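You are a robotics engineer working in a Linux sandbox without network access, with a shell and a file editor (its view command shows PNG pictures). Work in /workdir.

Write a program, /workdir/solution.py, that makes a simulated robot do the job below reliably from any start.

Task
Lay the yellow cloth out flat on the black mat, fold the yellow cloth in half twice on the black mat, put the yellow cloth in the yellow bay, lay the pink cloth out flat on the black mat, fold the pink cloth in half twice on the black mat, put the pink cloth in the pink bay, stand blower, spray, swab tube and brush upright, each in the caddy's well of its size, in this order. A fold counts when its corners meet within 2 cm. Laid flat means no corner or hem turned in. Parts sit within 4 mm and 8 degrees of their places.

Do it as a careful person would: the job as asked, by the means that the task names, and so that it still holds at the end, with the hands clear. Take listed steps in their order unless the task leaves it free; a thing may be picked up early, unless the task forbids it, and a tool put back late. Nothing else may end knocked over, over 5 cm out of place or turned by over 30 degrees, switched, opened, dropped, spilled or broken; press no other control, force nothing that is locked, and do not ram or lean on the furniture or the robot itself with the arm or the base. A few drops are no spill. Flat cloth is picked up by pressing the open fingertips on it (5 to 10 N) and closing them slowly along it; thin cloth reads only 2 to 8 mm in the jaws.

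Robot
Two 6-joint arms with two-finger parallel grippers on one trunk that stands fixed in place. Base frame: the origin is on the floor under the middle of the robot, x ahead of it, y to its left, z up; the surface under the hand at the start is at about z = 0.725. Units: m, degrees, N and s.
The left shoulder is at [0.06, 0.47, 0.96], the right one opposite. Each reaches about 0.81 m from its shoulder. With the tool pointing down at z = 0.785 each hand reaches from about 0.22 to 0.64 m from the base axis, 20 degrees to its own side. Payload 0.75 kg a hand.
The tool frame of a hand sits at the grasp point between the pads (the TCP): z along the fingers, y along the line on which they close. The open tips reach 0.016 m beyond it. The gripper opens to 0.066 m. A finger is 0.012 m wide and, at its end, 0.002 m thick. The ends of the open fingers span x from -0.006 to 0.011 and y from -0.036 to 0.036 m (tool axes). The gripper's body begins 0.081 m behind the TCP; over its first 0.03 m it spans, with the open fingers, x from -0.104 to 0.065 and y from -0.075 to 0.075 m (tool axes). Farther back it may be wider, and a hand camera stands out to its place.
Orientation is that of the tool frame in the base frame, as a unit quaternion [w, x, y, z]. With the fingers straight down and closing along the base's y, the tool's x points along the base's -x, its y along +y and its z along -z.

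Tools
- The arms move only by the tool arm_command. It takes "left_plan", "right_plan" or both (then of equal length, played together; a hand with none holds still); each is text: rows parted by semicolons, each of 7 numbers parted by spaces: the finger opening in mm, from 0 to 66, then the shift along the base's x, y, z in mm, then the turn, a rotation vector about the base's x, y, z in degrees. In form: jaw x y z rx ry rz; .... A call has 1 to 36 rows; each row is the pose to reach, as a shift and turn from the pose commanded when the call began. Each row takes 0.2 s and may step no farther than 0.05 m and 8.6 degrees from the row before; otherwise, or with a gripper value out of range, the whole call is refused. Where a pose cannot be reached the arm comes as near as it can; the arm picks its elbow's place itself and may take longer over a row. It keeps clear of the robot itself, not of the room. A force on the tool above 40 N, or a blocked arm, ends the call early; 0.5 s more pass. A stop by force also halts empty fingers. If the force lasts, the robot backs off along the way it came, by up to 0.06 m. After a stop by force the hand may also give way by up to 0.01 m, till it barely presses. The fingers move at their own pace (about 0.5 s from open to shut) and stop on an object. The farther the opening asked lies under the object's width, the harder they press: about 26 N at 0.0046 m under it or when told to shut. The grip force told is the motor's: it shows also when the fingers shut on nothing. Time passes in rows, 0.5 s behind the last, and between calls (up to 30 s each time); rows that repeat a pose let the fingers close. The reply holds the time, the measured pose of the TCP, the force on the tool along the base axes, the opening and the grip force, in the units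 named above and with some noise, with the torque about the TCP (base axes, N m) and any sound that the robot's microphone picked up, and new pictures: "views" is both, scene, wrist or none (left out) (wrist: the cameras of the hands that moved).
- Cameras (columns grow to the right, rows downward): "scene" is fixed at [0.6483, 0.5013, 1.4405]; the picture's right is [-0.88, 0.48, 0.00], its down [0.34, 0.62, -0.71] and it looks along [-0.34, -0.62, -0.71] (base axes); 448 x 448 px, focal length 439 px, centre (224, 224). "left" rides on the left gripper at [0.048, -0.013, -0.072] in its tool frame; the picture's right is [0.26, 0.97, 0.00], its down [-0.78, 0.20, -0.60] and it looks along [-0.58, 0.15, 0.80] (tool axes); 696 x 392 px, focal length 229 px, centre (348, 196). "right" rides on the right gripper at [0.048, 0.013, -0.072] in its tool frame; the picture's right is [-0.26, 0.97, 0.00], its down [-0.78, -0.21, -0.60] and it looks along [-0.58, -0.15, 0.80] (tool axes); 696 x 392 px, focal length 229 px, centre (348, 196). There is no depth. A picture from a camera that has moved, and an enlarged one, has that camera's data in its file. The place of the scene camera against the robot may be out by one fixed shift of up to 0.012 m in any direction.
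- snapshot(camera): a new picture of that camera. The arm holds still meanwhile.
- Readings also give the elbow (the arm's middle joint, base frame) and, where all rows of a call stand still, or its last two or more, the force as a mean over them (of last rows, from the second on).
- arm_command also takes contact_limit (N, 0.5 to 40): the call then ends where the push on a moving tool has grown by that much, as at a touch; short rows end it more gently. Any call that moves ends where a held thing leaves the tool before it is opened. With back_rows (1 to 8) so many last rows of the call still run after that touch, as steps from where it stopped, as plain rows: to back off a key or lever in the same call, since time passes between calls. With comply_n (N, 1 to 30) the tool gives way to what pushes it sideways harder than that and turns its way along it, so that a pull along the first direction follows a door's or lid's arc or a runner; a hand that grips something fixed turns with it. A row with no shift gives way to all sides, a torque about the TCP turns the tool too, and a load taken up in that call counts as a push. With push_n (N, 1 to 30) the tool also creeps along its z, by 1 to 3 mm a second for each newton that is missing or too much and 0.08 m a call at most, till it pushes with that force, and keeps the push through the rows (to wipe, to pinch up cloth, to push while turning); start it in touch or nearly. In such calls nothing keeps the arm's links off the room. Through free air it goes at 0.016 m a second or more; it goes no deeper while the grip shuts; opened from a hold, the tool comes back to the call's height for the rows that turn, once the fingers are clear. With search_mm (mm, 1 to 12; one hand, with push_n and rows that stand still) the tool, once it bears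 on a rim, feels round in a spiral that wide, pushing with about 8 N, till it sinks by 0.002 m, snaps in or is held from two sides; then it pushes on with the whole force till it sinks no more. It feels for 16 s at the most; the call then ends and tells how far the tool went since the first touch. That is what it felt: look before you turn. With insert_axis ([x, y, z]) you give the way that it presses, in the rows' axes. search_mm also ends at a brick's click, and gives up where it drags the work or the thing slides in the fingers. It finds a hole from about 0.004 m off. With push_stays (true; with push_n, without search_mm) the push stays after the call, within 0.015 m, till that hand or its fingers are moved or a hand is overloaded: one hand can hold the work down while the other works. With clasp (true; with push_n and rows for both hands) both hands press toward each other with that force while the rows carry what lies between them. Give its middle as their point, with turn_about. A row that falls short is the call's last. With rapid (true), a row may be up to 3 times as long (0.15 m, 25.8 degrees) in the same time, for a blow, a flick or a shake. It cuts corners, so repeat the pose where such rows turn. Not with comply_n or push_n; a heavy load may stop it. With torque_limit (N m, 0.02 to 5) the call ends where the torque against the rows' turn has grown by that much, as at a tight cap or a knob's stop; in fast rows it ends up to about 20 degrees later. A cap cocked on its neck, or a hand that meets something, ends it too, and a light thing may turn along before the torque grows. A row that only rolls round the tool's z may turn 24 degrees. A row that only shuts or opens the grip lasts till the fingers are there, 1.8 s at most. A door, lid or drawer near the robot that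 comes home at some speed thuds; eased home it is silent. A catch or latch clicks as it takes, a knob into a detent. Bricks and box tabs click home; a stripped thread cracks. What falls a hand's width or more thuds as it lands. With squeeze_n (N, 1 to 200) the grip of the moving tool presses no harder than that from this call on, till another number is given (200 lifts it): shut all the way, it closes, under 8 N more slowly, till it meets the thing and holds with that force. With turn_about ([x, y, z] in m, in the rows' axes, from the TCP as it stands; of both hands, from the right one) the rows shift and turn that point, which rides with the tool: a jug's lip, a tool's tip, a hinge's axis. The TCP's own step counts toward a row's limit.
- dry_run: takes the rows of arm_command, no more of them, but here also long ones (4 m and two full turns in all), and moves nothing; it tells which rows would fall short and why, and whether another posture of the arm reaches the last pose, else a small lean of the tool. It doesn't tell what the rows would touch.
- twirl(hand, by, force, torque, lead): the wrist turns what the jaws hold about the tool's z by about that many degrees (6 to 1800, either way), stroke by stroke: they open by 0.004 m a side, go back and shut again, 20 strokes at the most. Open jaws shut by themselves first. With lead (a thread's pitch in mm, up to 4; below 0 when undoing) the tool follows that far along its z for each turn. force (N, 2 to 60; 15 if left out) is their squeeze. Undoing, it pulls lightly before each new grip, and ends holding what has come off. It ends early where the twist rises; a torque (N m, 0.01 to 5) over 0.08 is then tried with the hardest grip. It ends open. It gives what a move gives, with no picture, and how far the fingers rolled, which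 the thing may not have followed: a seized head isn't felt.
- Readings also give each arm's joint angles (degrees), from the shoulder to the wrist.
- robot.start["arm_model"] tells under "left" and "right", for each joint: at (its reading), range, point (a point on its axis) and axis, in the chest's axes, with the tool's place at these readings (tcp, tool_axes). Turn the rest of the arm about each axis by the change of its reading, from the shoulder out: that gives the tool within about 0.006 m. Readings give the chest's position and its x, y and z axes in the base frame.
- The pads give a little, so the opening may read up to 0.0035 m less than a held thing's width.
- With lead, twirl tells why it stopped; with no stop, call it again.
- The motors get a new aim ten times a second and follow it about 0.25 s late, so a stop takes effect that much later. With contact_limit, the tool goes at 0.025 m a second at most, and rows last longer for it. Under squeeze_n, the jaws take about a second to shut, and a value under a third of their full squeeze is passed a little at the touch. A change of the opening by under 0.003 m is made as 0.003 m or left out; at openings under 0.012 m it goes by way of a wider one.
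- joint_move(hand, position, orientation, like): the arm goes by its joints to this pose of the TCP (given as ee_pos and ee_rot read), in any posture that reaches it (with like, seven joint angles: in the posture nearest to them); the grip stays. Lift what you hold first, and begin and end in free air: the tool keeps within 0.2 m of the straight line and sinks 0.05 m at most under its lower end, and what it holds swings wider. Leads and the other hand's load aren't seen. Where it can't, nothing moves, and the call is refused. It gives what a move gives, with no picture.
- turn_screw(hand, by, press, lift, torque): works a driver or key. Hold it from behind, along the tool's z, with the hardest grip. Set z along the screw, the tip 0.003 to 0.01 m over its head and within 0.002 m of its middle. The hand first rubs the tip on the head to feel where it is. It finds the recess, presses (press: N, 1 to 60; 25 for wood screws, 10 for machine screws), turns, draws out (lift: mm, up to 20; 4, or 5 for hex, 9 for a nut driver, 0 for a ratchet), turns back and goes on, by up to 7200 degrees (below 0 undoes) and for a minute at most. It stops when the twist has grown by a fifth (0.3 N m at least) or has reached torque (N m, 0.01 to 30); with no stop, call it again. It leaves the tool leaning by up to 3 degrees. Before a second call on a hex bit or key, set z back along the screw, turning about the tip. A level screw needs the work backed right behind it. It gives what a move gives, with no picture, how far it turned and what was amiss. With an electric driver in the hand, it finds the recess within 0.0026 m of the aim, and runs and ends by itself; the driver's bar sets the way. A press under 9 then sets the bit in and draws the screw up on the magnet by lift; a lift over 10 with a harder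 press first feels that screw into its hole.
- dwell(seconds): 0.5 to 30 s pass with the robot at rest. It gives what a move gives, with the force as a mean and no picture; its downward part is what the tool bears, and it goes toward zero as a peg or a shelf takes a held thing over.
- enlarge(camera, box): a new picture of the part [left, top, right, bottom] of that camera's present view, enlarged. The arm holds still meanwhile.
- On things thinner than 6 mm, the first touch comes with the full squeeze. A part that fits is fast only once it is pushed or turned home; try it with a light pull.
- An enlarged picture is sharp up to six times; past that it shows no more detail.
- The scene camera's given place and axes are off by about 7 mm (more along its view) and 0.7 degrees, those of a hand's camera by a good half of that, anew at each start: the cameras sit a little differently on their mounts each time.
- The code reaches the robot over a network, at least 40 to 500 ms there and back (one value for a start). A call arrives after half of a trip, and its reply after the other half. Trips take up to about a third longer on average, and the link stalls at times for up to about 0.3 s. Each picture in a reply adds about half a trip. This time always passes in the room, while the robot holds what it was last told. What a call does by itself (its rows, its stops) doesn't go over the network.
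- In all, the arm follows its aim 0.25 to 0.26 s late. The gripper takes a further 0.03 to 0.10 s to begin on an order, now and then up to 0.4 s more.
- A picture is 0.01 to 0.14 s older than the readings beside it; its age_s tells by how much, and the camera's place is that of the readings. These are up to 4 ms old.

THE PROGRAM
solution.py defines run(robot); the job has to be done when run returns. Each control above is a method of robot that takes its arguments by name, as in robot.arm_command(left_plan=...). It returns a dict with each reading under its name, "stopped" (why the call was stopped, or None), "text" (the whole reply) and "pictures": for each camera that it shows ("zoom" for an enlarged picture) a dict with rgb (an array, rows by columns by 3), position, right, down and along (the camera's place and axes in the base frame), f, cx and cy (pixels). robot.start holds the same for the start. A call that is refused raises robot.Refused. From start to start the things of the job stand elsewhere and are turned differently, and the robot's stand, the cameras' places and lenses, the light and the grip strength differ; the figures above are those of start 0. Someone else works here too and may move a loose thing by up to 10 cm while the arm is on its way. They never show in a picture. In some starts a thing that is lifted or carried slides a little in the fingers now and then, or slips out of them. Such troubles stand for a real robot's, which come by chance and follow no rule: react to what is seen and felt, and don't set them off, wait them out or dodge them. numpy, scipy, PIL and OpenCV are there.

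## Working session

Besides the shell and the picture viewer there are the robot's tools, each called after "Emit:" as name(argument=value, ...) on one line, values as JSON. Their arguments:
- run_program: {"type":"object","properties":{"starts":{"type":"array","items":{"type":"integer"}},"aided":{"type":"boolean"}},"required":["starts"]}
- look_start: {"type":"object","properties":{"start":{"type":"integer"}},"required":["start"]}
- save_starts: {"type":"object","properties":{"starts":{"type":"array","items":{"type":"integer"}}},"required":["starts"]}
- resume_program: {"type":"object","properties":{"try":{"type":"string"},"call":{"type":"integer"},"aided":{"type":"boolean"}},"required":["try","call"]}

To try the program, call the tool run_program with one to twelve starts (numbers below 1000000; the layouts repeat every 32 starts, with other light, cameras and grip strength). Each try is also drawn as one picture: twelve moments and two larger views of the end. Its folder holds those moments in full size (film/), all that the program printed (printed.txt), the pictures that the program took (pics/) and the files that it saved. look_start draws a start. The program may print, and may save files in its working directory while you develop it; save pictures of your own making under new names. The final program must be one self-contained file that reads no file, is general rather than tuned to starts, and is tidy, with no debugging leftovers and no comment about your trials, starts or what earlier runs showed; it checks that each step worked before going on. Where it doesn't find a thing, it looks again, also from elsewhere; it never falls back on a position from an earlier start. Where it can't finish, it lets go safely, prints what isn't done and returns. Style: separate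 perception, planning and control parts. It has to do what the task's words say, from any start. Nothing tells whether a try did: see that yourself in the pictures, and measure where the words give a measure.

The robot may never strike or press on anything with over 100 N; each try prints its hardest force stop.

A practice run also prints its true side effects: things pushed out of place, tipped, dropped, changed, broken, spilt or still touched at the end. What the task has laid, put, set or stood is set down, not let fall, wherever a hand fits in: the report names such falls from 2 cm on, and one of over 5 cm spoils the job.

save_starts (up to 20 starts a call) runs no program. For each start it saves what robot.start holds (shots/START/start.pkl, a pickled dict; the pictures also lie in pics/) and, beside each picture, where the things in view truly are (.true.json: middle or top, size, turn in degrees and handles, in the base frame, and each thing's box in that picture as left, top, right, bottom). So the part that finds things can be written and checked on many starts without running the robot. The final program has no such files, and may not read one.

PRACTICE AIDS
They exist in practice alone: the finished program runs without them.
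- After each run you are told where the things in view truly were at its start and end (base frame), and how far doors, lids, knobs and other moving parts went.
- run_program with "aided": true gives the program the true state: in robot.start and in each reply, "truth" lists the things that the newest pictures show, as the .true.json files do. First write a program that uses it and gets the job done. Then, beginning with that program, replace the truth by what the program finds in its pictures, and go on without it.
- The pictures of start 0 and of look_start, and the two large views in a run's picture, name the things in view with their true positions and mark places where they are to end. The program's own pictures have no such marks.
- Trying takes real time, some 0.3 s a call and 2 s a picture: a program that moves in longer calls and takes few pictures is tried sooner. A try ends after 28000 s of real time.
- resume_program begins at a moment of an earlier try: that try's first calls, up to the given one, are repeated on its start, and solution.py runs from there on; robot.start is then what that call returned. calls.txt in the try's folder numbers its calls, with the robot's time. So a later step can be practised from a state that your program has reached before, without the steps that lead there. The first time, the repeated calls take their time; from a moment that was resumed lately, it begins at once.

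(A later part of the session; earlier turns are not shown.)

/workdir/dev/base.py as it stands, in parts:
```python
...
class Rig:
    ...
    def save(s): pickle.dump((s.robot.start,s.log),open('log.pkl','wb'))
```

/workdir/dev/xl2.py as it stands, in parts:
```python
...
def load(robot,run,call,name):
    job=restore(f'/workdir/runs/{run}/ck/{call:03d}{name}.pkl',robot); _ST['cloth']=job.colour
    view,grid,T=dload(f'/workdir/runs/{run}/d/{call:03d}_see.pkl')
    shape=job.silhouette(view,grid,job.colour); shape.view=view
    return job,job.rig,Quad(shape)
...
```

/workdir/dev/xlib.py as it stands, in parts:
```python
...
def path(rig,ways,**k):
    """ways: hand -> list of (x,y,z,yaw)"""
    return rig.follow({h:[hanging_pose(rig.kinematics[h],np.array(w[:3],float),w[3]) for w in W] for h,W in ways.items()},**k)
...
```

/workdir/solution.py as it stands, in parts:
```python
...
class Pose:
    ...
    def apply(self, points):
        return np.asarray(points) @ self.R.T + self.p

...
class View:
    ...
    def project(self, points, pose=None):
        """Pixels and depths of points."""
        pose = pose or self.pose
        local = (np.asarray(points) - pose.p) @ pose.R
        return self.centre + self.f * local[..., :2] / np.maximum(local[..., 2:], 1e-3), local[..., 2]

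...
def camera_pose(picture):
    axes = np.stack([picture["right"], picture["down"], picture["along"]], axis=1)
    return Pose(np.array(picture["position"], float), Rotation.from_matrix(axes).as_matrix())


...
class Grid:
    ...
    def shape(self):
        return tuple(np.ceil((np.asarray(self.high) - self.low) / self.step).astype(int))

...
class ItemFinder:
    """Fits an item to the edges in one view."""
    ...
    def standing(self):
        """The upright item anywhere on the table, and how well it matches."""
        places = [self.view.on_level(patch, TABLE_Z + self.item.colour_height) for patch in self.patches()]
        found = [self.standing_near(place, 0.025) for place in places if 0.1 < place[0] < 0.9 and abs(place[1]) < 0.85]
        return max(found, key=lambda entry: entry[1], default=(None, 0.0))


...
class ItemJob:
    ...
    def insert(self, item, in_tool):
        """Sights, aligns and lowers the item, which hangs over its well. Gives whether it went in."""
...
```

```bash
cd /workdir; cat src/f_run.py; sed -n 1,60p src/d_control.py; wc -l src/*
```

```text
# --------------------------------------------------------------------------------------
# The job: all of it
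# --------------------------------------------------------------------------------------
def clear_hands(rig):
    """Opens the hands and takes them up to their places of rest."""
    rig.grip({hand: FULL_OPEN for hand in HANDS}, rows=3)
    rig.rest(*HANDS)


def run(robot):
    rig = Rig(robot)
    items = ItemJob(rig)
    steps = [("find the mat and the caddy", lambda: calibrate(rig))]
    steps += [(f"fold and stow the {colour} cloth", lambda colour=colour: ClothJob(rig, colour).do()) for colour in BAY_CENTRES]
    steps += [(f"stand the {item.name} in its well", lambda item=item: items.stand(item)) for item in ITEMS]
    try:
        while steps:
            name, step = steps[0]
            step()
            print(f"Done: {name}.")
            steps.pop(0)
    except (Unfinished, robot.Refused) as trouble:
        print(f"Stopped: {trouble}. Not done: " + "; ".join(name for name, _ in steps))
    clear_hands(rig)


# --------------------------------------------------------------------------------------
# Control: the arms and the cameras
# --------------------------------------------------------------------------------------
ROW_TIME = 0.2
JOINT_LAG = np.radians([0.12, 0.6, 0.3, 0.0, 0.0, 0.0])
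TRIM_LIMIT = np.array([0.025] * 3 + [0.06] * 3)
STIFFNESS = 1400.0
# Fingertips that bear on the table creep outward by this share of the press, and in a slide
# they stay behind by so much along and across the arm.
CREEP = 0.6
SLIDE_LAG = (0.005, 0.012)
# Seconds on the computer's clock after which no new move on an unfolded cloth is begun.
PATIENCE = 5700.0


class Unfinished(Exception):
    """A step of the job cannot be done."""


class Rig:
    """Moves the hands to calibrated poses. It keeps track of the commanded pose, since the
    robot's rows count from there, and trims away what the soft joints lag behind it."""

    def __init__(self, robot):
        self.robot, self.reading, self.began = robot, robot.start, time.time()
        chest = np.array(robot.start["chest position"])
        self.kinematics = {hand: Kinematics(robot.start["arm_model"][hand], chest) for hand in HANDS}
        self.calibration = Calibration(self.kinematics, robot.start)
        self.commanded = {hand: read_pose(self.reading, hand) for hand in HANDS}
        self.aim = {hand: self.pose(hand) for hand in HANDS}
        self.trim = {hand: np.zeros(6) for hand in HANDS}
        self.leaning = {hand: np.zeros(6) for hand in HANDS}
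        self.adrift = set()
        self.samples = {hand: View(robot.start["pictures"][hand], hand, self.calibration, robot.start) for hand in HANDS}
        self.jaw = {hand: min(1000 * self.reading[hand + "_width"], FULL_OPEN) for hand in HANDS}

    def is_late(self):
        return time.time() - self.began > PATIENCE

    def pose(self, hand):
        """Where the tool truly is."""
        return self.calibration.correction(hand, joint_angles(self.reading, hand)) @ read_pose(self.reading, hand)

    def width(self, hand):
        return self.reading[hand + "_width"]

    def force(self, hand):
        return np.array(self.reading.get(hand + "_mean force", self.reading[hand + "_ft_force"]))

    def outward(self, hand):
        return at_height(direction(radial(self.kinematics[hand], self.aim[hand].p)), 0.0)

    def joints_for(self, hand, pose):
        return self.kinematics[hand].inverse(self.calibration.as_read(hand, pose))[0]

    def command_for(self, hand, pose):
        """The command that leads the pose by what the joints' friction will hold back."""
        arm, read = self.kinematics[hand], self.calibration.as_read(hand, pose)
   190 src/a_geometry.py
   284 src/b_perception.py
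   327 src/b_perception2.py
   222 src/b_perception3.py
    91 src/c_planning.py
   546 src/c_planning2.py
   103 src/c_planning3.py
   306 src/d_control.py
    56 src/e_job.py
   359 src/e_job2.py
   221 src/e_job3.py
    26 src/f_run.py
  2731 total
```

```bash
cd /workdir; ls runs/093_start2000/pics | grep png | tail -32 | tr '\n' ' '; python3 - <<'E'
from PIL import Image
import glob
f=sorted(glob.glob('runs/093_start2000/pics/*.png'), key=lambda s:int(s.split('/')[-1].split('_')[0]))[-4:]
W=Image.new('RGB',(1392,784))
for i,p in enumerate(f):
    W.paste(Image.open(p).resize((696,392)),((i%2)*696,(i//2)*392))
W.save('dev/last2000.png')
print(f)
E
sed -n 1,222p src/b_perception3.py
```

```text
554_zoom.png 582_zoom.png 593_right.png 616_zoom.png 630_zoom.png 641_zoom.png 643_scene.png 645_zoom.png 662_zoom.png 664_zoom.png 688_zoom.png 708_zoom.png 736_zoom.png 759_zoom.png 784_zoom.png 786_zoom.png 808_zoom.png 835_zoom.png 854_zoom.png 880_zoom.png 902_zoom.png 915_right.png 939_zoom.png 947_zoom.png 964_zoom.png 974_zoom.png 976_right.png 978_right.png 980_right.png 982_right.png 989_zoom.png 995_zoom.png ['runs/093_start2000/pics/1104_right.png', 'runs/093_start2000/pics/1106_right.png', 'runs/093_start2000/pics/1108_right.png', 'runs/093_start2000/pics/1110_right.png']


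# --------------------------------------------------------------------------------------
# Perception: the cleaning tools and their wells
# --------------------------------------------------------------------------------------
@dataclass(frozen=True)
class Item:
    """A round thing that goes into a well. Its profile gives, from the foot up, heights and
    radii in mm and the colour of the band below. Its frame sits at its foot."""

    name: str
    colour: str
    profile: tuple
    grip_height: float
    squeeze: float
    well_x: float
    bore: float

    @property
    def heights(self):
        return np.array([height for height, _, _ in self.profile]) / 1000

    @property
    def radii(self):
        return np.array([radius for _, radius, _ in self.profile]) / 1000

    @property
    def colour_height(self):
        lengths = np.diff(self.heights) * [colour == self.colour for _, _, colour in self.profile[1:]]
        return float(np.average(self.heights[1:] - np.diff(self.heights) / 2, weights=lengths))

    def circles(self, count=32):
        ring = np.array([at_height(direction(angle), 0.0) for angle in np.arange(count) * 360 / count])
        return self.radii[:, None, None] * ring + self.heights[:, None, None] * UP

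    def above(self, height):
        """The part of it that stands out over a height."""
        foot = (1000 * height, 1000 * np.interp(height, self.heights, self.radii), "")
        return replace(self, profile=(foot, *(band for band in self.profile if band[0] > foot[0])))

    def distance(self, pose, points):
        """How far the nearest of the points is from the item's surface."""
        local = pose.inverse().apply(np.reshape(points, (-1, 3)))
        heights = np.linspace(0, self.heights[-1], 20)
        beside = np.maximum(np.linalg.norm(local[:, :2], axis=1, keepdims=True) - np.interp(heights, self.heights, self.radii), 0)
        return float(np.hypot(beside, local[:, 2:] - heights).min())


ITEMS = (
    Item("blower", "green", ((0, 16.5, ""), (4, 18, "green"), (12, 19, "green"), (37, 19, "green"), (51, 17, "green"),
                             (60, 11.5, "green"), (65, 6, "green"), (104, 2, "white")), 0.042, 12.0, 0.077, 0.0208),
    Item("spray", "blue", ((0, 15, ""), (2, 16, "blue"), (32, 16, "blue"), (63, 16, "white"), (72, 16, "blue"),
                           (79, 13, "blue"), (79, 9.5, "blue"), (102, 9.5, "white"), (104, 8, "white")), 0.052, 25.0, 0.020, 0.0178),
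    Item("swab tube", "orange", ((0, 13, ""), (64, 13, "white"), (78, 13, "orange")), 0.048, 20.0, -0.034, 0.0148),
    Item("brush", "red", ((0, 9, ""), (2, 10, "red"), (44, 10, "red"), (54, 8.7, "red"), (64, 8.6, "grey"),
                          (83, 10.3, "black"), (88, 7, "black")), 0.045, 25.0, -0.084, 0.012))
WELL_ROW = -0.110
WELL_FLOOR = 0.729
WELL_RIM = 0.003


def upright(place, z):
    return Pose(at_height(place, z), np.eye(3))


class Figure:
    """How an item at a pose would look in a view: its bands as polygons, the nearest last."""

    def __init__(self, view, item, pose):
        circles, eye = item.circles(), pose.inverse().apply(view.pose.p)
        pixels = np.clip(view.project(pose.apply(circles))[0], -5e3, 5e3)
        self.colour, self.bands = item.colour, []
        for k in sorted(range(1, len(circles)), key=lambda k: -abs(item.heights[k - 1:k + 1].mean() - eye[2])):
            points, flat = np.concatenate(circles[k - 1:k + 1]), np.concatenate(pixels[k - 1:k + 1])
            hull = cv2.convexHull(flat.astype(np.float32), returnPoints=False)[:, 0]
            sides = np.roll(flat[hull], -1, axis=0) - flat[hull]
            normals = sides[:, ::-1] * [1, -1] / (np.linalg.norm(sides, axis=1, keepdims=True) + 1e-9)
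            self.bands.append((item.profile[k][2], points[hull], flat[hull], normals))

    def colours_at(self, pixels):
        colours = np.full(len(pixels), "", dtype=object)
        for colour, _, corners, normals in self.bands:
            colours[(pixels @ normals.T < (corners * normals).sum(axis=1)).all(axis=1)] = colour
        return colours

    def edges(self):
        """Points in the item's frame at which its colour changes, the normals there in the picture,
        and whether the item's own colour lies inside."""
        found = []
        for colour, points, corners, normals in self.bands:
            sides = np.linalg.norm(np.roll(corners, -1, axis=0) - corners, axis=1)
            run = np.concatenate([[0], np.cumsum(sides)])
            side, share = np.divmod(np.interp(np.linspace(0, run[-1], 90, endpoint=False), run, np.arange(len(run))), 1)
            side, share = side.astype(int) % len(sides), share[:, None]
            spatial, flat = ((1 - share) * ends[side] + share * ends[(side + 1) % len(sides)] for ends in (points, corners))
            shown = (self.colours_at(flat - 0.3 * normals[side]) == colour) & (self.colours_at(flat + 0.3 * normals[side]) != colour)
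            found.append((spatial[shown], normals[side][shown], np.full(shown.sum(), colour == self.colour)))
        return [np.concatenate(part) for part in zip(*found)]

    def mask(self, shape, colour=None, margin=0):
        """The pixels that it covers, or that show one of its colours."""
        covered = np.zeros(shape[:2], np.uint8)
        for band, _, corners, _ in self.bands:
            cv2.fillConvexPoly(covered, np.round(corners).astype(np.int32), int(colour in (None, band)))
        return cv2.dilate(covered, np.ones((2 * margin + 1,) * 2, np.uint8)) > 0


class ItemFinder:
    """Fits an item to the edges in one view."""

    def __init__(self, view, item):
        self.view, self.item, self.usable = view, item, view.free(3)
        self.tones = np.log(cv2.GaussianBlur(view.rgb.astype(np.float32), (0, 0), 0.9) + 18)
        self.tint = colour_strength(view.rgb, item.colour)
        self.pivot = Pose(item.grip_height * UP, np.eye(3))

    def contrast(self, pixels, normals, tinted, gap=1.5):
        """The change of tone across each of the pixels; NaN where it cannot be seen.
        It counts little where the item's colour should lie inside and does not."""
        sides = [(pixels + way * gap * normals).astype(np.float32) for way in (-1, 1)]
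        inner, outer = (cv2.remap(self.tones, side, None, cv2.INTER_LINEAR) for side in sides)
        seen = np.all([cv2.remap(self.usable.astype(np.uint8), side, None, cv2.INTER_NEAREST) for side in sides], axis=0)
        plausible = ~tinted | (cv2.remap(self.tint, sides[0], None, cv2.INTER_LINEAR) > 0.02)
        return np.where(seen, np.minimum(np.linalg.norm(outer - inner, axis=-1), np.where(plausible, 9.0, 0.08)), np.nan)

    def moved(self, pose, shift, swing):
        """The pose after a shift and a turn about the item's grip, in its own axes."""
        return pose @ self.pivot @ Pose(shift, turn(swing)) @ self.pivot.inverse()

    def best_of(self, poses):
        """Of poses that are much alike, the one whose outline lies most on edges."""
        points, *edges = Figure(self.view, self.item, poses[len(poses) // 2]).edges()
        pixels = np.array([self.view.project(pose.apply(points))[0] for pose in poses])
        return poses[np.nansum(np.minimum(self.contrast(pixels, *edges, 2.5), 0.5) - 0.1, axis=1).argmax()]

    def refine(self, guess, spread):
        """Draws the outline on to the nearest edges. `spread` says how far the item may shift and turn."""
        scaled = np.zeros(6)

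        def pose_of(change):
            return self.moved(guess, *np.split(change * spread, 2))

        for reach in (7, 4, 2.5):
            points, normals, tinted = Figure(self.view, self.item, pose_of(scaled)).edges()
            pixels, steps = self.view.project(pose_of(scaled).apply(points))[0], np.arange(-reach, reach + 0.1, 0.25)
            contrast = np.nan_to_num(self.contrast(pixels + steps[:, None, None] * normals, normals, tinted))
            peak = contrast.argmax(axis=0)
            trust = np.clip(contrast.max(axis=0) / 0.3, 0, 1) * (peak > 0) * (peak < len(steps) - 1)
            pixels = pixels + steps[peak, None] * normals
            for _ in range(3):
                miss, *moved = (((self.view.project(pose_of(scaled + step).apply(points))[0] - pixels) * normals).sum(axis=1)
                                for step in (0.0, *1e-3 * np.eye(6)))
                weight = 0.4 * trust / np.hypot(1, miss / (reach / 3))
                slope = (np.array(moved) - miss).T / 1e-3 * weight[:, None]
                scaled = scaled - np.linalg.solve(slope.T @ slope + np.eye(6), slope.T @ (miss * weight) + scaled)
        return pose_of(scaled)

    def match(self, pose):
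        """From 0 to 1: how much of the outline lies on edges, and of the coloured part shows its colour."""
        figure = Figure(self.view, self.item, pose)
        points, normals, tinted = figure.edges()
        pixels = self.view.project(pose.apply(points))[0]
        on, *beside = self.contrast(pixels + np.array([0, -3.5, 3.5])[:, None, None] * normals, normals, tinted)
        coloured = self.tint[figure.mask(self.usable.shape, self.item.colour) & self.usable]
        if len(coloured) < 20 or np.isfinite(on).mean() < 0.22:
            return 0.0
        sharp = (on > 0.06) & (on > np.nan_to_num(np.fmin(*beside)) * 1.3)
        return float(min(sharp[np.isfinite(on)].mean(), 1.25 * (coloured > 0.04).mean()))

    def standing_near(self, place, reach, z=TABLE_Z):
        """The upright item within reach of a place, and how well it matches."""
        steps = np.linspace(-reach, reach, 21)
        pose = self.best_of([upright(place[:2] + shift, z) for shift in itertools.product(steps, steps)])
        pose = self.refine(pose, np.array([0.005, 0.005, 0, 0, 0, 0]))
        return pose, self.match(pose)

    def held_near(self, guess, tool):
        """The item in the fingers, and how well it matches. That it has slid or swung there
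        is believed only if it then matches much better."""
        closing = guess.R.T @ tool.R[:, 1]
        moves = itertools.product(np.linspace(-0.016, 0.016, 17), np.linspace(-0.003, 0.003, 5), np.linspace(-0.3, 0.3, 21))
        moved = self.best_of([self.moved(guess, slide * UP + aside * closing, swing * closing) for slide, aside, swing in moves])
        loose, tight = np.array([[3, 3, 4, 40, 40, 0], [1, 1, 2, 20, 20, 0]]) / 1000
        poses = [self.refine(self.refine(start, loose), tight) for start in (guess, moved)]
        return max(((pose, self.match(pose) - 0.3 * (norm(pose.p - guess.p) > 0.006)) for pose in poses), key=lambda entry: entry[1])

    def patches(self):
        """Where the largest patches of the item's colour lie in the picture. Dark brown does not pass for orange."""
        red = self.view.rgb[..., 0]
        lit = red > (self.item.colour == "orange") * 0.4 * np.percentile(red, 97)
        patches, _ = ndimage.label((self.tint > 0.2) & lit & self.usable)
        sizes = np.bincount(patches.ravel())[1:]
        return [np.argwhere(patches == 1 + k).mean(axis=0)[::-1] for k in np.argsort(-sizes)[:3] if sizes[k] >= 25]

    def standing(self):
        """The upright item anywhere on the table, and how well it matches."""
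        places = [self.view.on_level(patch, TABLE_Z + self.item.colour_height) for patch in self.patches()]
        found = [self.standing_near(place, 0.025) for place in places if 0.1 < place[0] < 0.9 and abs(place[1]) < 0.85]
        return max(found, key=lambda entry: entry[1], default=(None, 0.0))


def find_well(view, item, near, reach, usable=None):
    """The middle of the light rim of the item's well within `reach` of a place, and the
    share of its round that shows clearly."""
    step = 0.0004 if reach < 0.03 else 0.001
    edge = reach + item.bore + 0.008
    grid = Grid(near[:2] - edge, near[:2] + edge, step)
    plan, known = grid.sample(view, brightness(view.rgb), CADDY_TOP, usable)
    plan = np.where(known, plan, np.nan)
    count = int(2 * reach / step)

    def ring(angle, radius):
        row, column = np.round((edge - reach + radius * direction(angle)) / step).astype(int)
        return plan[row:row + count, column:column + count]

    score = np.zeros((count, count))
    for angle in range(0, 360, 6):
        inside, rim, outside = (ring(angle, item.bore + share * WELL_RIM) for share in (-0.6, 0.5, 1.6))
        score += np.nan_to_num(np.clip(rim - inside, -0.4, 0.4) + np.clip(rim - outside, -0.15, 0.25))
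    score = cv2.GaussianBlur(score, (0, 0), 0.0006 / step)
    cell = np.array(np.unravel_index(score.argmax(), score.shape))
    return near[:2] - reach + cell * step, float(score.max() / 60 / 0.65)
```

View /workdir/dev/last2000.png

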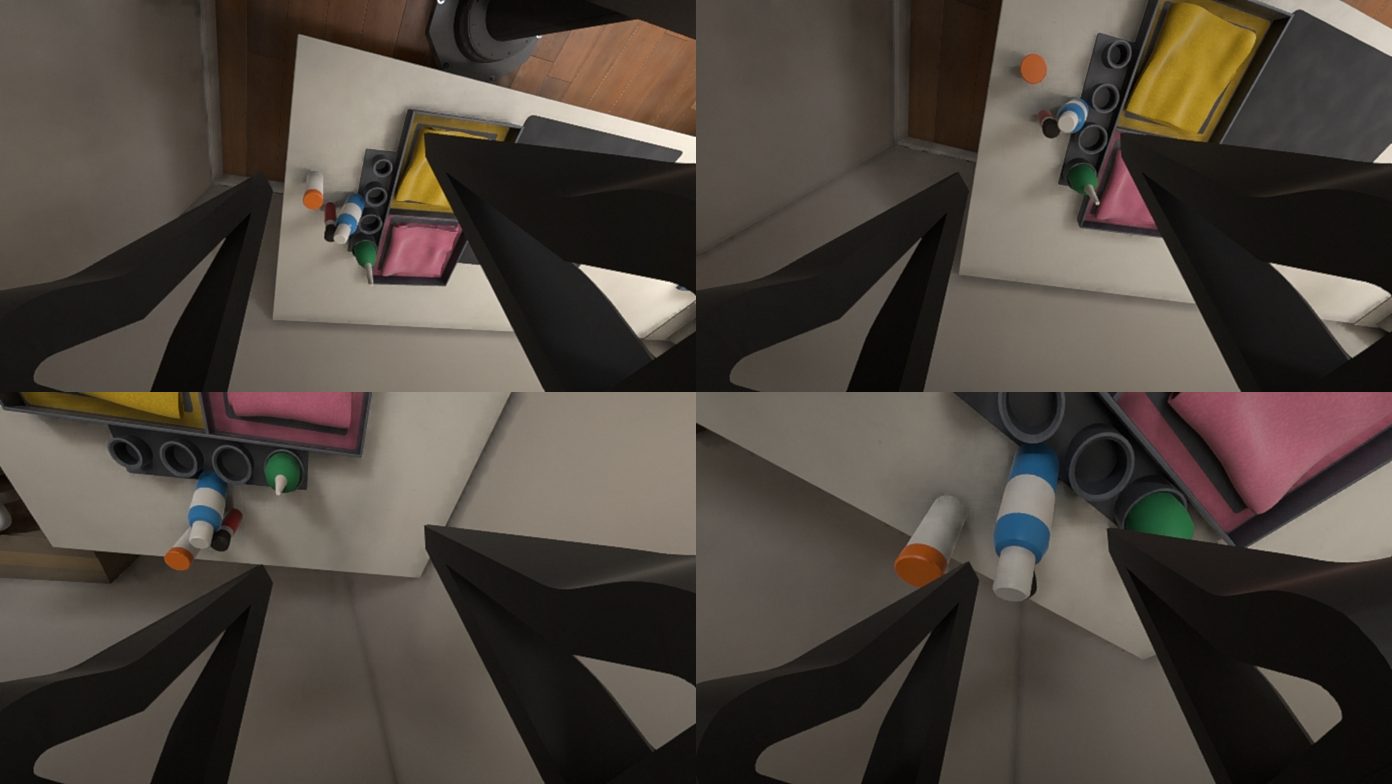

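```bash
cd /workdir; grep -n "class View" -A62 solution.py | head -110; cat runs/093_start2000/pics/1110_right.json; grep -n "def colour_strength" -A18 solution.py; sed -n '/^1100 /,$p' runs/093_start2000/calls.txt | head -30; ls dev/*.py | tr '\n' ' '
```

```text
235:class View:
236-    """A picture with its camera's calibrated pose (x right, y down, z along the view)."""
237-
238-    def __init__(self, picture, camera, calibration, reading):
239-        self.rgb, self.camera, self.calibration = picture["rgb"], camera, calibration
240-        self.f, self.centre = picture["f"], np.array([picture["cx"], picture["cy"]]) - 0.5
241-        self.as_read = camera_pose(picture)
242-        if camera != "scene":
243-            self.joints, self.opening = joint_angles(reading, camera), reading[camera + "_width"]
244-        self.update()
245-
246-    def update(self):
247-        self.pose = self.as_read @ self.calibration.mount(self.camera)
248-        if self.camera != "scene":
249-            self.pose = self.calibration.correction(self.camera, self.joints) @ self.pose
250-
251-    def project(self, points, pose=None):
252-        """Pixels and depths of points."""
253-        pose = pose or self.pose
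254-        local = (np.asarray(points) - pose.p) @ pose.R
255-        return self.centre + self.f * local[..., :2] / np.maximum(local[..., 2:], 1e-3), local[..., 2]
256-
257-    def rays(self, pixels):
258-        flat = (np.asarray(pixels, float) - self.centre) / self.f
259-        return np.concatenate([flat, np.ones_like(flat[..., :1])], axis=-1) @ self.pose.R.T
260-
261-    def on_level(self, pixels, z):
262-        rays = self.rays(pixels)
263-        return self.pose.p + rays * (z - self.pose.p[2]) / np.minimum(rays[..., 2:], -1e-3)
264-
265-    def free(self, margin=4):
266-        """Mask of the pixels that the hand's own fingers do not cover."""
267-        covered = np.zeros(self.rgb.shape[:2], np.uint8)
268-        if self.camera != "scene":
269-            camera = self.calibration.camera_in_tool(self.camera)
270-            for side in (-1, 1):
271-                for section in zip(FINGER_SECTIONS, FINGER_SECTIONS[1:]):
272-                    corners = np.array([(x, side * (self.opening / 2 + y), z) for z, xs, ys in section
273-                                        for x in xs for y in ys])
274-                    shares = np.linspace(0, 1, 9)[:, None, None, None]
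275-                    pixels, depth = self.project((corners[:, None] * shares + corners * (1 - shares)).reshape(-1, 3), camera)
276-                    if (depth > 0.004).any():
277-                        cv2.fillConvexPoly(covered, cv2.convexHull(pixels[depth > 0.004].astype(np.int32)), 1)
278-            covered = cv2.dilate(covered, cv2.getStructuringElement(cv2.MORPH_ELLIPSE, (2 * margin + 1,) * 2))
279-        return covered == 0
280-
281-
282-# Cross-sections of a finger: z, the span in x and the span outward from its pad (tool axes).
283-FINGER_SECTIONS = [(0.0165, (-0.0065, 0.0065), (0.0, 0.003)), (-0.042, (-0.020, 0.019), (0.0, 0.022)),
284-                   (-0.048, (-0.03, 0.026), (0.0, 0.024)), (-0.060, (-0.04, 0.033), (0.0, 0.024)),
285-                   (-0.081, (-0.06, 0.033), (0.0, 0.024))]
286-
287-
288-def joint_angles(reading, hand):
289-    return np.radians(reading[hand + "_joint angles"])[Kinematics.MOVING]
290-
291-
292-def camera_pose(picture):
293-    axes = np.stack([picture["right"], picture["down"], picture["along"]], axis=1)
294-    return Pose(np.array(picture["position"], float), Rotation.from_matrix(axes).as_matrix())
295-
296-
297-def read_pose(reading, hand):
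{"position": [0.4483, -0.4554, 0.9128], "right": [0.7377, 0.6751, 0.0088], "down": [0.476, -0.5293, 0.7024], "along": [0.4788, -0.514, -0.7117], "f": 228.6, "cx": 348.0, "cy": 196.0, "age_s": 0.031}333:def colour_strength(rgb, colour):
334-    """How strongly each pixel shows a colour: about 0 on grey, 0.3 and more on the colour."""
335-    r, g, b = np.moveaxis(cv2.GaussianBlur(rgb.astype(np.float32), (0, 0), 0.7), -1, 0)
336-    excess = {"yellow": np.minimum(g - b - 0.25 * r, 3 * (g - 0.55 * r)) * 0.7,
337-              "pink": np.minimum(r - g - 0.08 * r, 4 * (b - g) + 0.35 * r),
338-              "green": np.minimum(g - r, 2 * (g - b)) - 0.1 * g,
339-              "blue": np.minimum(b - r - 0.15 * b, 3 * (b - g) + 0.1 * b),
340-              "orange": np.minimum(np.minimum(r - b - 0.4 * r, 3 * (0.68 * r - g)), 3 * (g - b) - 0.2 * r),
341-              "red": np.minimum(1.5 * (0.64 * r - np.maximum(g, b)), 3 * (b - g) + 0.6 * r)}[colour]
342-    return excess / (np.maximum(np.maximum(r, g), b) + 15)
343-
344-
345-def brightness(rgb):
346-    return np.log(cv2.GaussianBlur(rgb.astype(np.float32).mean(axis=2), (0, 0), 0.7) + 10)
347-
348-
349-@dataclass
350-class Outline:
351-    """Points along straight edges of a thing, in its own frame, with the direction in
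dev/_x.py dev/base.py dev/build.py dev/chk.py dev/crop.py dev/dbg.py dev/ed.py dev/film.py dev/fr.py dev/gfit.py dev/gfit2.py dev/gr.py dev/gr2.py dev/lg.py dev/m.py dev/mont.py dev/ov.py dev/par.py dev/pk.py dev/pnp.py dev/rows.py dev/runs.py dev/seq.py dev/sol.py dev/solution_093.py dev/stack.py dev/t1.py dev/t10.py dev/t11.py dev/t12.py dev/t13.py dev/t14.py dev/t15.py dev/t16.py dev/t17.py dev/t18.py dev/t19.py dev/t2.py dev/t20.py dev/t21.py dev/t22.py dev/t23.py dev/t24.py dev/t25.py dev/t26.py dev/t27.py dev/t3.py dev/t30.py dev/t31.py dev/t32.py dev/t33.py dev/t4.py dev/t40.py dev/t41.py dev/t42.py dev/t43.py dev/t44.py dev/t45.py dev/t46.py dev/t47.py dev/t48.py dev/t49.py dev/t5.py dev/t50.py dev/t51.py dev/t52.py dev/t53.py dev/t54.py dev/t55.py dev/t56.py dev/t57.py dev/t58.py dev/t59.py dev/t6.py dev/t60.py dev/t61.py dev/t62.py dev/t63.py dev/t64.py dev/t7.py dev/t8.py dev/t9.py dev/tr.py dev/x1.py dev/x10.py dev/x11.py dev/x12.py dev/x13.py dev/x14.py dev/x15.py dev/x16.py dev/x17.py dev/x18.py dev/x19.py dev/x2.py dev/x20.py dev/x21.py dev/x22.py dev/x23.py dev/x24.py dev/x25.py dev/x26.py dev/x27.py dev/x28.py dev/x29.py dev/x3.py dev/x30.py dev/x31.py dev/x32.py dev/x33.py dev/x34.py dev/x35.py dev/x36.py dev/x37.py dev/x38.py dev/x39.py dev/x4.py dev/x40.py dev/x41.py dev/x42.py dev/x43.py dev/x44.py dev/x45.py dev/x46.py dev/x47.py dev/x5.py dev/x6.py dev/x7.py dev/x8.py dev/x9.py dev/xl2.py dev/xl3.py dev/xl4.py dev/xlib.py 
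```

```bash
cd /workdir; cat src/e_job2.py | grep -v '#dbg' | sed -n '1,400p'
```

```text
# --------------------------------------------------------------------------------------
# The job: one cloth
# --------------------------------------------------------------------------------------
class ClothJob:
    """Lays one cloth flat, folds it twice and puts it in its bay, looking after each move."""

    MOVES = 30
    ATTEMPTS = 12

    def __init__(self, rig, colour):
        self.rig, self.colour = rig, colour
        self.other_colour = next(other for other in BAY_CENTRES if other != colour)
        self.table = Table(rig.kinematics, rig.calibration.place("mat"), rig.calibration.place("caddy"), np.zeros((0, 2)))
        self.bay = self.table.caddy.apply(at_height(BAY_CENTRES[colour], 0.0))[:2]
        self.history, self.expected, self.leeway = History(), None, 0.0

    def silhouette(self, view, grid, colour):
        return cloth_silhouette(view, colour, grid, barred=over_caddy(self.table.caddy, grid.points(0.0), 0.003))

    def places_to_look(self):
        """Where the cloth should be, then where the scene camera shows it, then all over the table."""
        if self.expected is not None:
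            yield self.expected
        self.rig.rest(*HANDS)
        shape = self.silhouette(self.rig.look("scene"), Grid(np.array([0.15, -0.6]), np.array([0.8, 0.55]), 0.002), self.colour)
        if shape:
            yield shape.centre
        yield from (self.table.on_mat(0.0, y) for y in (0.0, 0.25, 0.45))

    def find(self, cover=0.16):
        """The cloth's silhouette, from a viewpoint that shows all of it."""
        for centre in self.places_to_look():
            best = None
            for attempt in range(3):
                hand = "left" if centre[1] > (0.08 if attempt < 2 else -0.05) else "right"
                view, grid = self.rig.survey(hand, centre, cover + 0.02 * attempt, 0.07)
                shape = self.silhouette(view, grid, self.colour)
                if shape is None:
                    break
                best = min(best or shape, shape, key=lambda found: found.hidden)
                if shape.hidden < 0.015:
                    break
                centre = (shape.rim.min(axis=0) + shape.rim.max(axis=0)) / 2
            if best:
                other = self.silhouette(view, grid, self.other_colour)
                self.table.other_cloth = other.rim if other else self.table.other_cloth
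                self.expected = best.centre
                return best
        raise Unfinished(f"the {self.colour} cloth was not found")

    def lies_open(self, quad):
        """Whether the cloth lies on the mat and open but for its very edges."""
        return (np.all(np.abs(quad.lengths - CLOTH_SIDE + 0.026) < 0.043) and quad.skew < 0.035 and quad.dent < 0.035
                and quad.blunt < 0.04 and quad.margin_on(self.table.mat, MAT_SIZE) > -0.015)

    def stroke_out(self, plan):
        if plan:
            hand, stroke = plan
            if self.rig.approach({hand: stroke}):
                self.rig.iron({hand: stroke})
            self.rig.withdraw([hand])

    def iron(self, sheet):
        """Strokes out the edges that are turned up or in, while that promises to be enough.
        Gives the sheet as it then lies."""
        tried = []
        for _ in range(3):
            lacks = plan_ironing(find_lacks(sheet), tried)
            plans = list(filter(None, [ironing_stroke(self.table, lack) for lack in lacks]))
            if not plans or not self.lies_open(sheet):
                break
            tried += lacks
            for plan in plans:
                self.stroke_out(plan)
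            sheet = Quad(self.find())
        return sheet

    def lay_flat(self):
        """Spreads the cloth by ever better corners, and irons it, till it lies flat on the mat."""
        best_area, idle, tolerance = 0.0, 0, 0.014
        for _ in range(self.MOVES):
            if self.rig.is_late():
                raise Unfinished(f"time is up before the {self.colour} cloth lies flat")
            sheet = Quad(self.find())
            if self.table.is_crowded and self.make_room():
                continue
            if self.lies_open(sheet):
                sheet = self.iron(sheet)
                if worst_lack(sheet) < tolerance and sheet.skew < 0.02 and sheet.margin_on(self.table.mat, MAT_SIZE) > -0.008:
                    return sheet
                tolerance += 0.001
            shape = sheet.shape
            best_area, idle = (shape.area, 0) if shape.area > best_area + 0.003 else (best_area, idle + 1)
            self.history.in_vain = idle > 0 and shape.area < 0.8 * CLOTH_SIDE ** 2
            stuck = idle > 3 and self.history.in_vain
            spread = None if stuck else plan_spread(self.table, shape, self.history)
            if spread:
                (self.lay_on_mat if spread.lay else self.spread)(spread)
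                continue
            drag = plan_drag(self.table, shape, self.history)
            if drag is None:
                raise Unfinished(f"the {self.colour} cloth is out of reach")
            self.drag(drag)
            best_area, idle = 0.0, 0
        raise Unfinished(f"the {self.colour} cloth could not be laid flat")

    def make_room(self):
        """Drags the other cloth away from the mat. Gives whether it could be reached."""
        other = ClothJob(self.rig, self.other_colour)
        other.expected = self.table.other_cloth.mean(axis=0)
        shape = other.find()
        plan = plan_drag(other.table, shape, other.history, aside=True) or plan_drag(other.table, shape, other.history)
        if plan:
            other.drag(plan)
            self.table.other_cloth, self.history = np.zeros((0, 2)), History()
        return plan is not None

    def take(self, grasps, handles):
        """Takes hold and lifts a little. If a hand is empty, lets go again and notes where."""
        rig = self.rig
        if len(rig.take(grasps)) == len(grasps):
            rig.shift({hand: 0.025 * UP for hand in grasps}, speed=0.08)
        empty = [hand for hand in grasps if hand not in rig.holding(grasps) or rig.jaw[hand] > 0]
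        if empty:
            self.history.missed += [handles[hand].point for hand in empty]
            rig.let_go(grasps)
        return not empty

    def set_down(self, hands):
        """After a move was cut short: lowers whatever the hands hold on to the table."""
        rig = self.rig
        ends = {hand: rig.pose(hand) for hand in hands}
        aside = at_height(self.table.on_mat(0.0, 0.05) - np.mean([pose.tip[:2] for pose in ends.values()], axis=0), 0.0)
        for height in (max(0.82, *(pose.tip[2] for pose in ends.values())), MAT_Z + 0.035):
            rig.follow({hand: leaning_into_reach(rig.kinematics[hand], tip_pose(at_height(pose.tip + aside, height), pose.R))
                        for hand, pose in ends.items()}, speed=0.12)
        rig.let_go(hands)
        self.history, self.expected = History(), self.table.on_mat(0.0, 0.05)

    def drag(self, plan):
        rig, hand = self.rig, plan.hand
        if not self.take({hand: plan.grasp}, {hand: plan.handle}):
            return
        if rig.pursue({hand: plan.rise}, pause=2) or rig.pursue({hand: plan.lay}):
            return self.set_down([hand])
        rig.let_go([hand])
        start, end = plan.rise[-1].tip[:2], plan.lay[-1].tip[:2]
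        self.history = History(unit(start - end), [end] * int(plan.handle.merit > 0.9))
        self.expected = end + 0.15 * self.history.trail

    def tauten(self, span, now):
        """Draws the hands apart till the cloth between them is taut. Gives its length, or None."""
        rig, now = self.rig, now.copy()
        length = span_state({hand: rig.pose(hand) for hand in HANDS})[4]
        for step in range(10):
            now[4] += 0.022
            stop = rig.follow(span.paths([now]), speed=0.07, pause=1)
            before, length = length, span_state({hand: rig.pose(hand) for hand in HANDS})[4]
            pull = (rig.force("right") - rig.force("left"))[:2] @ direction(now[3])
            if stop or len(rig.holding(HANDS)) < 2 or length > 0.34:
                break
            if pull > 16 or step and length - before < 0.01:
                return length - 0.004
        return None

    def spread(self, plan):
        """Hangs the cloth from both hands, draws it taut and trails it out."""
        rig, span = self.rig, plan.span
        if not self.take(plan.grasps, plan.handles):
            return
        *up, hanging = rise(self.table, {hand: rig.pose(hand) for hand in HANDS})
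        if rig.pursue(span.paths([*up, hanging])):
            return self.set_down(HANDS)
        taut = self.tauten(span, hanging)
        length = taut or span_state({hand: rig.pose(hand) for hand in HANDS})[4]
        start, *lay = outward_lay(self.table, length)
        if (rig.pursue(span.paths(between([*hanging[:4], length, 0.0], start, 3)), pause=3)
                or rig.pursue(span.paths(lay), speed=0.15, pause=1)):
            return self.set_down(HANDS)
        ends = [rig.pose(hand).tip[:2] for hand in HANDS if plan.handles[hand].merit > 0.9]
        rig.let_go(HANDS)
        self.history = History(direction(180), ends, doubled=taut is not None and taut > 0.255)
        self.expected = lay[-1][:2] + 0.115 * self.history.trail

    def lay_on_mat(self, plan):
        """Hangs the cloth from a line across it and trails it on to the mat. Gives whether it did."""
        rig, span, lay = self.rig, plan.span, plan.lay
        if not self.take(plan.grasps, plan.handles):
            return False
        if (rig.pursue(span.paths(rise(self.table, {hand: rig.pose(hand) for hand in HANDS}, lay)), speed=0.17, pause=3)
                or rig.pursue(span.paths(lay[1:]), speed=0.13, pause=1)):
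            self.set_down(HANDS)
            return False
        self.unroll({hand: direction(lay[-1][3] - 90 + 15 * side) for hand, side in SIDES.items()})
        self.history, self.expected = History(direction(180)), lay[-1][:2] - [0.1, 0.0]
        return True

    def unroll(self, ways):
        """Lets go of an edge that was trailed to its place, and strokes out what the fingers had rolled up."""
        rig = self.rig
        strokes = unrolling_strokes(rig.kinematics, {hand: rig.pose(hand) for hand in ways}, ways)
        rig.grip({hand: 34.0 for hand in ways})
        rig.shift({hand: 0.03 * UP for hand in ways}, speed=0.1)
        if strokes:
            rig.iron(strokes)
        rig.withdraw(ways)

    def fold_lengthwise(self, sheet):
        """Lifts the cloth by the middles of its side hems and trails it on to the mat, doubled."""
        plan = plan_first_fold(self.table, sheet, self.bay)
        if plan is None or not self.lay_on_mat(plan):
            return None
        self.history, self.expected = History(direction(180), doubled=True), plan.lay[-1][:2] - [0.045, 0.0]
        return self.inspect_strip()

    def inspect_strip(self):
        """The once folded cloth if it is neat, else None."""
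        strip = Strip(self.find(0.14))
        return strip if strip.is_neat(self.leeway) else None

    def raise_end(self, strip):
        """Scoops up the strip's right end and lifts it a little. Gives the rest of its way, or None
        after laying it back, unless both layers have come along."""
        rig, hand = self.rig, "right"
        arm, along, bared = rig.kinematics[hand], strip.inward(0), strip.bares_lower_layer()
        grasp = next(iter(double_scoops(arm, at_height(strip.rim_at(0), MAT_Z), along, bared)), None)
        if grasp is None or not rig.take({hand: grasp}):
            rig.let_go([hand])
            return None
        lifted, *arc = second_fold_path(arm, grasp, strip.middle_of(2) - (0.022 if bared else 0.018) * along)
        rig.pursue({hand: [lifted]}, speed=0.1, pause=2)
        view = rig.look(hand)
        beneath = strip.rim_at(0) + np.array(list(itertools.product(np.linspace(-0.008, 0.008, 5), (0.01, 0.014, 0.018))))
        left_behind = shows_colour(view, self.colour, beneath, MAT_Z)
        if rig.holding([hand]) and left_behind < 0.1:
            return arc
        rig.pursue({hand: [grasp.shut.shifted(0.016 * UP)]}, speed=0.1, pause=1)
        rig.let_go([hand])
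        return None

    def fold_across(self, strip):
        """Turns the strip's right half over on to the left one."""
        rig, hand = self.rig, "right"
        arc = self.raise_end(strip)
        if arc is None:
            return None
        along = unit(strip.middle_of(2) - strip.middle_of(0))
        if rig.pursue({hand: arc}, speed=0.1, pause=1):
            self.set_down([hand])
            return None
        rig.settle([hand], 0.003, 2)
        self.unroll({hand: along})
        self.stroke_out(ironing_stroke(self.table, Lack(strip.corners[3] - 0.004 * left_of(along), direction(heading(along) + 30), 0.03)))
        self.expected = strip.centre + 0.06 * along
        return self.inspect_packet()

    def inspect_packet(self):
        """The twice folded cloth if it is neat, or gets so once its top layer is stroked out; else None."""
        for tries_left in (2, 1, 0):
            packet = Packet(self.find(0.1))
            if not packet.is_compact(self.leeway):
                return None
            strokes = evening_nudges(self.rig.kinematics["right"], packet.face, MAT_Z + 0.005, packet.inward(0), 0.004)
            if packet.is_neat(self.leeway) and not (strokes and tries_left == 2):
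                return packet
            if not tries_left:
                return None
            if strokes:
                self.rig.nudge("right", strokes[0])
            else:
                lack, inward = packet.corners[3] - packet.face[3], unit(packet.inward(0) + packet.inward(1))
                self.stroke_out(ironing_stroke(self.table, Lack(packet.face[3] - 0.008 * inward, unit(lack), norm(lack))))

    def stow(self, packet):
        """Draws the folded cloth by its fold, low over the caddy's wall, into its bay."""
        rig, hand = self.rig, "right"
        arm = rig.kinematics[hand]
        grasp = next(iter(scoops(arm, at_height(packet.middle_of(0), MAT_Z), packet.inward(0), 32.0, 12.0, drift=0.014, force=7.0)), None)
        if grasp is None or not rig.take({hand: grasp}):
            rig.let_go([hand])
            return False
        way, sweep = stowing_paths(arm, grasp, rig.pose(hand).tip[:2], self.bay, self.table.caddy)
        if rig.pursue({hand: way}, speed=0.08, pause=1):
            self.set_down([hand])
            return False
        rig.settle([hand], 0.003, 2)
        rig.grip({hand: 22.0})
        rig.follow({hand: sweep}, speed=0.06)
        return True

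    def view_of_bay(self):
        return self.rig.survey("right", self.bay, 0.085, 0.02, (0.3,))[0]

    def even_out(self):
        """Pushes back the top layer, which slips in the stowing. Gives whether the cloth then lies well in its bay."""
        caddy = self.table.caddy
        for tries_left in (3, 2, 1, 0):
            view = self.view_of_bay()
            face = stowed_face(view, self.colour, self.bay, caddy)
            if face is None:
                return False
            strokes = evening_nudges(self.rig.kinematics["right"], face, BAY_Z + 0.005, caddy.R[:2, 1], -0.001)
            if not (tries_left and strokes):
                return not strokes and is_whole(face, self.leeway)
            self.rig.nudge("right", strokes[0])

    def fetch(self):
        """Takes the cloth out of its bay again, if it lies there."""
        for _ in range(3):
            heap = heap_in_bay(self.view_of_bay(), self.colour, self.bay)
            plan = None if heap is None else plan_fetch(self.table, heap)
            if plan is None:
                return
            self.drag(plan)

    def do(self):
        """Does all the steps. A cloth that fails a check on the way is laid flat and folded anew."""
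        for attempt in range(self.ATTEMPTS):
            self.leeway = 0.001 * max(0, attempt - 3)
            sheet = self.lay_flat()
            strip = self.fold_lengthwise(sheet)
            packet = strip and self.fold_across(strip)
            if packet and self.stow(packet) and self.even_out():
                return
            print(f"The {self.colour} cloth is not neat after {'the stowing' if packet else 'the second fold' if strip else 'the first fold'}.")
            if packet:
                self.fetch()
        raise Unfinished(f"the {self.colour} cloth could not be folded and put in its bay")
```

```bash
cd /workdir; cat > dev/z1.py <<'E'
import sys, json, numpy as np
sys.path.insert(0,'/workdir')
import solution as S
from PIL import Image
class V(S.View):
    def __init__(s, path):
        j=json.load(open(path[:-4]+'.json'))
        s.rgb=np.array(Image.open(path).convert('RGB')); s.f=j['f']; s.centre=np.array([j['cx'],j['cy']])-0.5
        s.pose=S.camera_pose(j); s.camera='right'
    def free(s, margin=4):
        return np.ones(s.rgb.shape[:2],bool)
for n in (1104,1106,1108,1110):
    v=V('runs/093_start2000/pics/%d_right.png'%n)
    print(n)
    for it in S.ITEMS:
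        F=S.ItemFinder(v,it)
        p,m=F.standing()
        print('  ',it.name, None if p is None else p.p.round(3), round(m,2), None if p is None else v.project(p.apply(0.04*S.UP))[0].round())
E
python3 dev/z1.py; sed -n '/^1050 /,$p' runs/093_start2000/calls.txt | head -5; tail -3 runs/093_start2000/calls.txt; grep -n "" runs/093_start2000/calls.txt | sed -n '900,1012p' | awk '{printf "%s:%s:%s  ", $1,$2,substr($4,1,4)}'; ls runs/093_start2000/pics | grep png | sort -n | tail -45 | tr '\n' ' '
```

```text
1104
   blower [ 0.563 -0.452  0.725] 0.69 [365. 255.]
   spray [ 0.481 -0.489  0.725] 0.64 [357. 213.]
   swab tube [ 0.45  -0.563  0.725] 0.88 [314. 189.]
   brush [ 0.499 -0.529  0.725] 0.73 [330. 219.]
1106
   blower [ 0.567 -0.454  0.725] 0.86 [388. 181.]
   spray [ 0.485 -0.513  0.725] 0.43 [369. 115.]
   swab tube [ 0.45  -0.569  0.725] 0.97 [335.  71.]
   brush None 0.0 None
1108
   blower [ 0.564 -0.466  0.725] 0.96 [283.  82.]
   spray [ 0.483 -0.529  0.725] 0.53 [214. 122.]
   swab tube [ 0.446 -0.582  0.725] 0.86 [189. 154.]
   brush [ 0.499 -0.545  0.725] 0.83 [228. 135.]
1110
   blower [ 0.579 -0.46   0.725] 0.42 [471. 143.]
   spray [ 0.49  -0.52   0.725] 0.66 [327. 124.]
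   swab tube [ 0.453 -0.578  0.725] 0.75 [240. 146.]
   brush None 0.0 None
1047 1948.1 s arm_command
1048 1949.5 s arm_command
1049 1951.2 s arm_command
900:900:1696.5:enla  901:901:1699.2:arm_  902:902:1700.6:arm_  903:903:1701.8:arm_  904:904:1703.3:arm_  905:905:1704.7:arm_  906:906:1706.0:arm_  907:907:1707.8:arm_  908:908:1709.1:arm_  909:909:1712.3:arm_  910:910:1712.7:enla  911:911:1715.6:arm_  912:912:1715.9:snap  913:913:1718.4:arm_  914:914:1718.7:snap  915:915:1722.6:arm_  916:916:1722.9:snap  917:917:1726.2:arm_  918:918:1726.4:snap  919:919:1728.0:arm_  920:920:1729.2:arm_  921:921:1730.3:arm_  922:922:1732.3:arm_  923:923:1733.5:arm_  924:924:1734.7:arm_  925:925:1734.9:enla  926:926:1736.7:arm_  927:927:1738.4:arm_  928:928:1739.6:arm_  929:929:1741.2:arm_  930:930:1744.5:arm_  931:931:1744.8:enla  932:932:1747.6:arm_  933:933:1750.8:arm_  934:934:1754.0:arm_  935:935:1755.8:arm_  936:936:1757.6:arm_  937:937:1758.5:arm_  938:938:1760.1:arm_  939:939:1762.2:arm_  940:940:1762.5:enla  941:941:1765.4:arm_  942:942:1765.7:snap  943:943:1768.0:arm_  944:944:1768.3:snap  945:945:1772.3:arm_  946:946:1772.5:snap  947:947:1776.1:arm_  948:948:1776.4:snap  949:949:1777.8:arm_  950:950:1779.0:arm_  951:951:1780.2:arm_  952:952:1782.2:arm_  953:953:1783.3:arm_  954:954:1784.6:arm_  955:955:1784.8:enla  956:956:1787.0:arm_  957:957:1788.2:arm_  958:958:1789.3:arm_  959:959:1791.4:arm_  960:960:1794.2:arm_  961:961:1794.5:enla  962:962:1797.5:arm_  963:963:1800.5:arm_  964:964:1803.4:arm_  965:965:1805.2:arm_  966:966:1807.0:arm_  967:967:1808.6:arm_  968:968:1808.9:enla  969:969:1811.7:arm_  970:970:1814.7:arm_  971:971:1817.7:arm_  972:972:1820.6:arm_  973:973:1822.2:arm_  974:974:1824.1:arm_  975:975:1825.7:arm_  976:976:1826.0:enla  977:977:1828.7:arm_  978:978:1830.2:arm_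  979:979:1832.0:arm_  980:980:1833.5:arm_  981:981:1833.8:enla  982:982:1836.9:arm_  983:983:1839.8:arm_  984:984:1842.8:arm_  985:985:1844.5:arm_  986:986:1846.3:arm_  987:987:1848.4:arm_  988:988:1849.8:arm_  989:989:1852.0:arm_  990:990:1852.2:enla  991:991:1855.2:arm_  992:992:1855.4:enla  993:993:1857.9:arm_  994:994:1858.2:snap  995:995:1860.5:arm_  996:996:1860.8:snap  997:997:1865.2:arm_  998:998:1865.5:snap  999:999:1868.5:arm_  1000:1000:1868.7:snap  1001:1001:1870.0:arm_  1002:1002:1871.4:arm_  1003:1003:1873.6:arm_  1004:1004:1876.5:arm_  1005:1005:1876.8:snap  1006:1006:1879.4:arm_  1007:1007:1879.7:snap  1008:1008:1883.6:arm_  1009:1009:1883.9:snap  1010:1010:1886.5:arm_  1011:1011:1886.8:snap  1012:1012:1888.0:arm_  880_zoom.png 902_zoom.png 915_right.png 939_zoom.png 947_zoom.png 964_zoom.png 974_zoom.png 976_right.png 978_right.png 980_right.png 982_right.png 989_zoom.png 995_zoom.png 1004_zoom.png 1006_right.png 1008_right.png 1010_right.png 1012_right.png 1020_zoom.png 1026_zoom.png 1033_zoom.png 1041_zoom.png 1046_zoom.png 1055_zoom.png 1057_zoom.png 1059_right.png 1061_right.png 1063_right.png 1065_right.png 1071_right.png 1073_right.png 1075_right.png 1077_right.png 1082_right.png 1084_right.png 1086_right.png 1088_right.png 1093_right.png 1095_right.png 1097_right.png 1099_right.png 1104_right.png 1106_right.png 1108_right.png 1110_right.png 
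```

```bash
cd /workdir; python3 - <<'E'
from PIL import Image, ImageDraw
f=['1006_right','1008_right','1010_right','1012_right','1020_zoom','1026_zoom','1033_zoom','1041_zoom','1046_zoom','1055_zoom','1057_zoom','1061_right']
W=Image.new('RGB',(1600,1050))
for i,n in enumerate(f):
    im=Image.open('runs/093_start2000/pics/%s.png'%n); im.thumbnail((400,350))
    ImageDraw.Draw(im).text((4,4),n,fill=(255,255,0))
    W.paste(im,((i%4)*400,(i//4)*350))
W.save('dev/last2000b.png')
E
```

```text
(no output)
```

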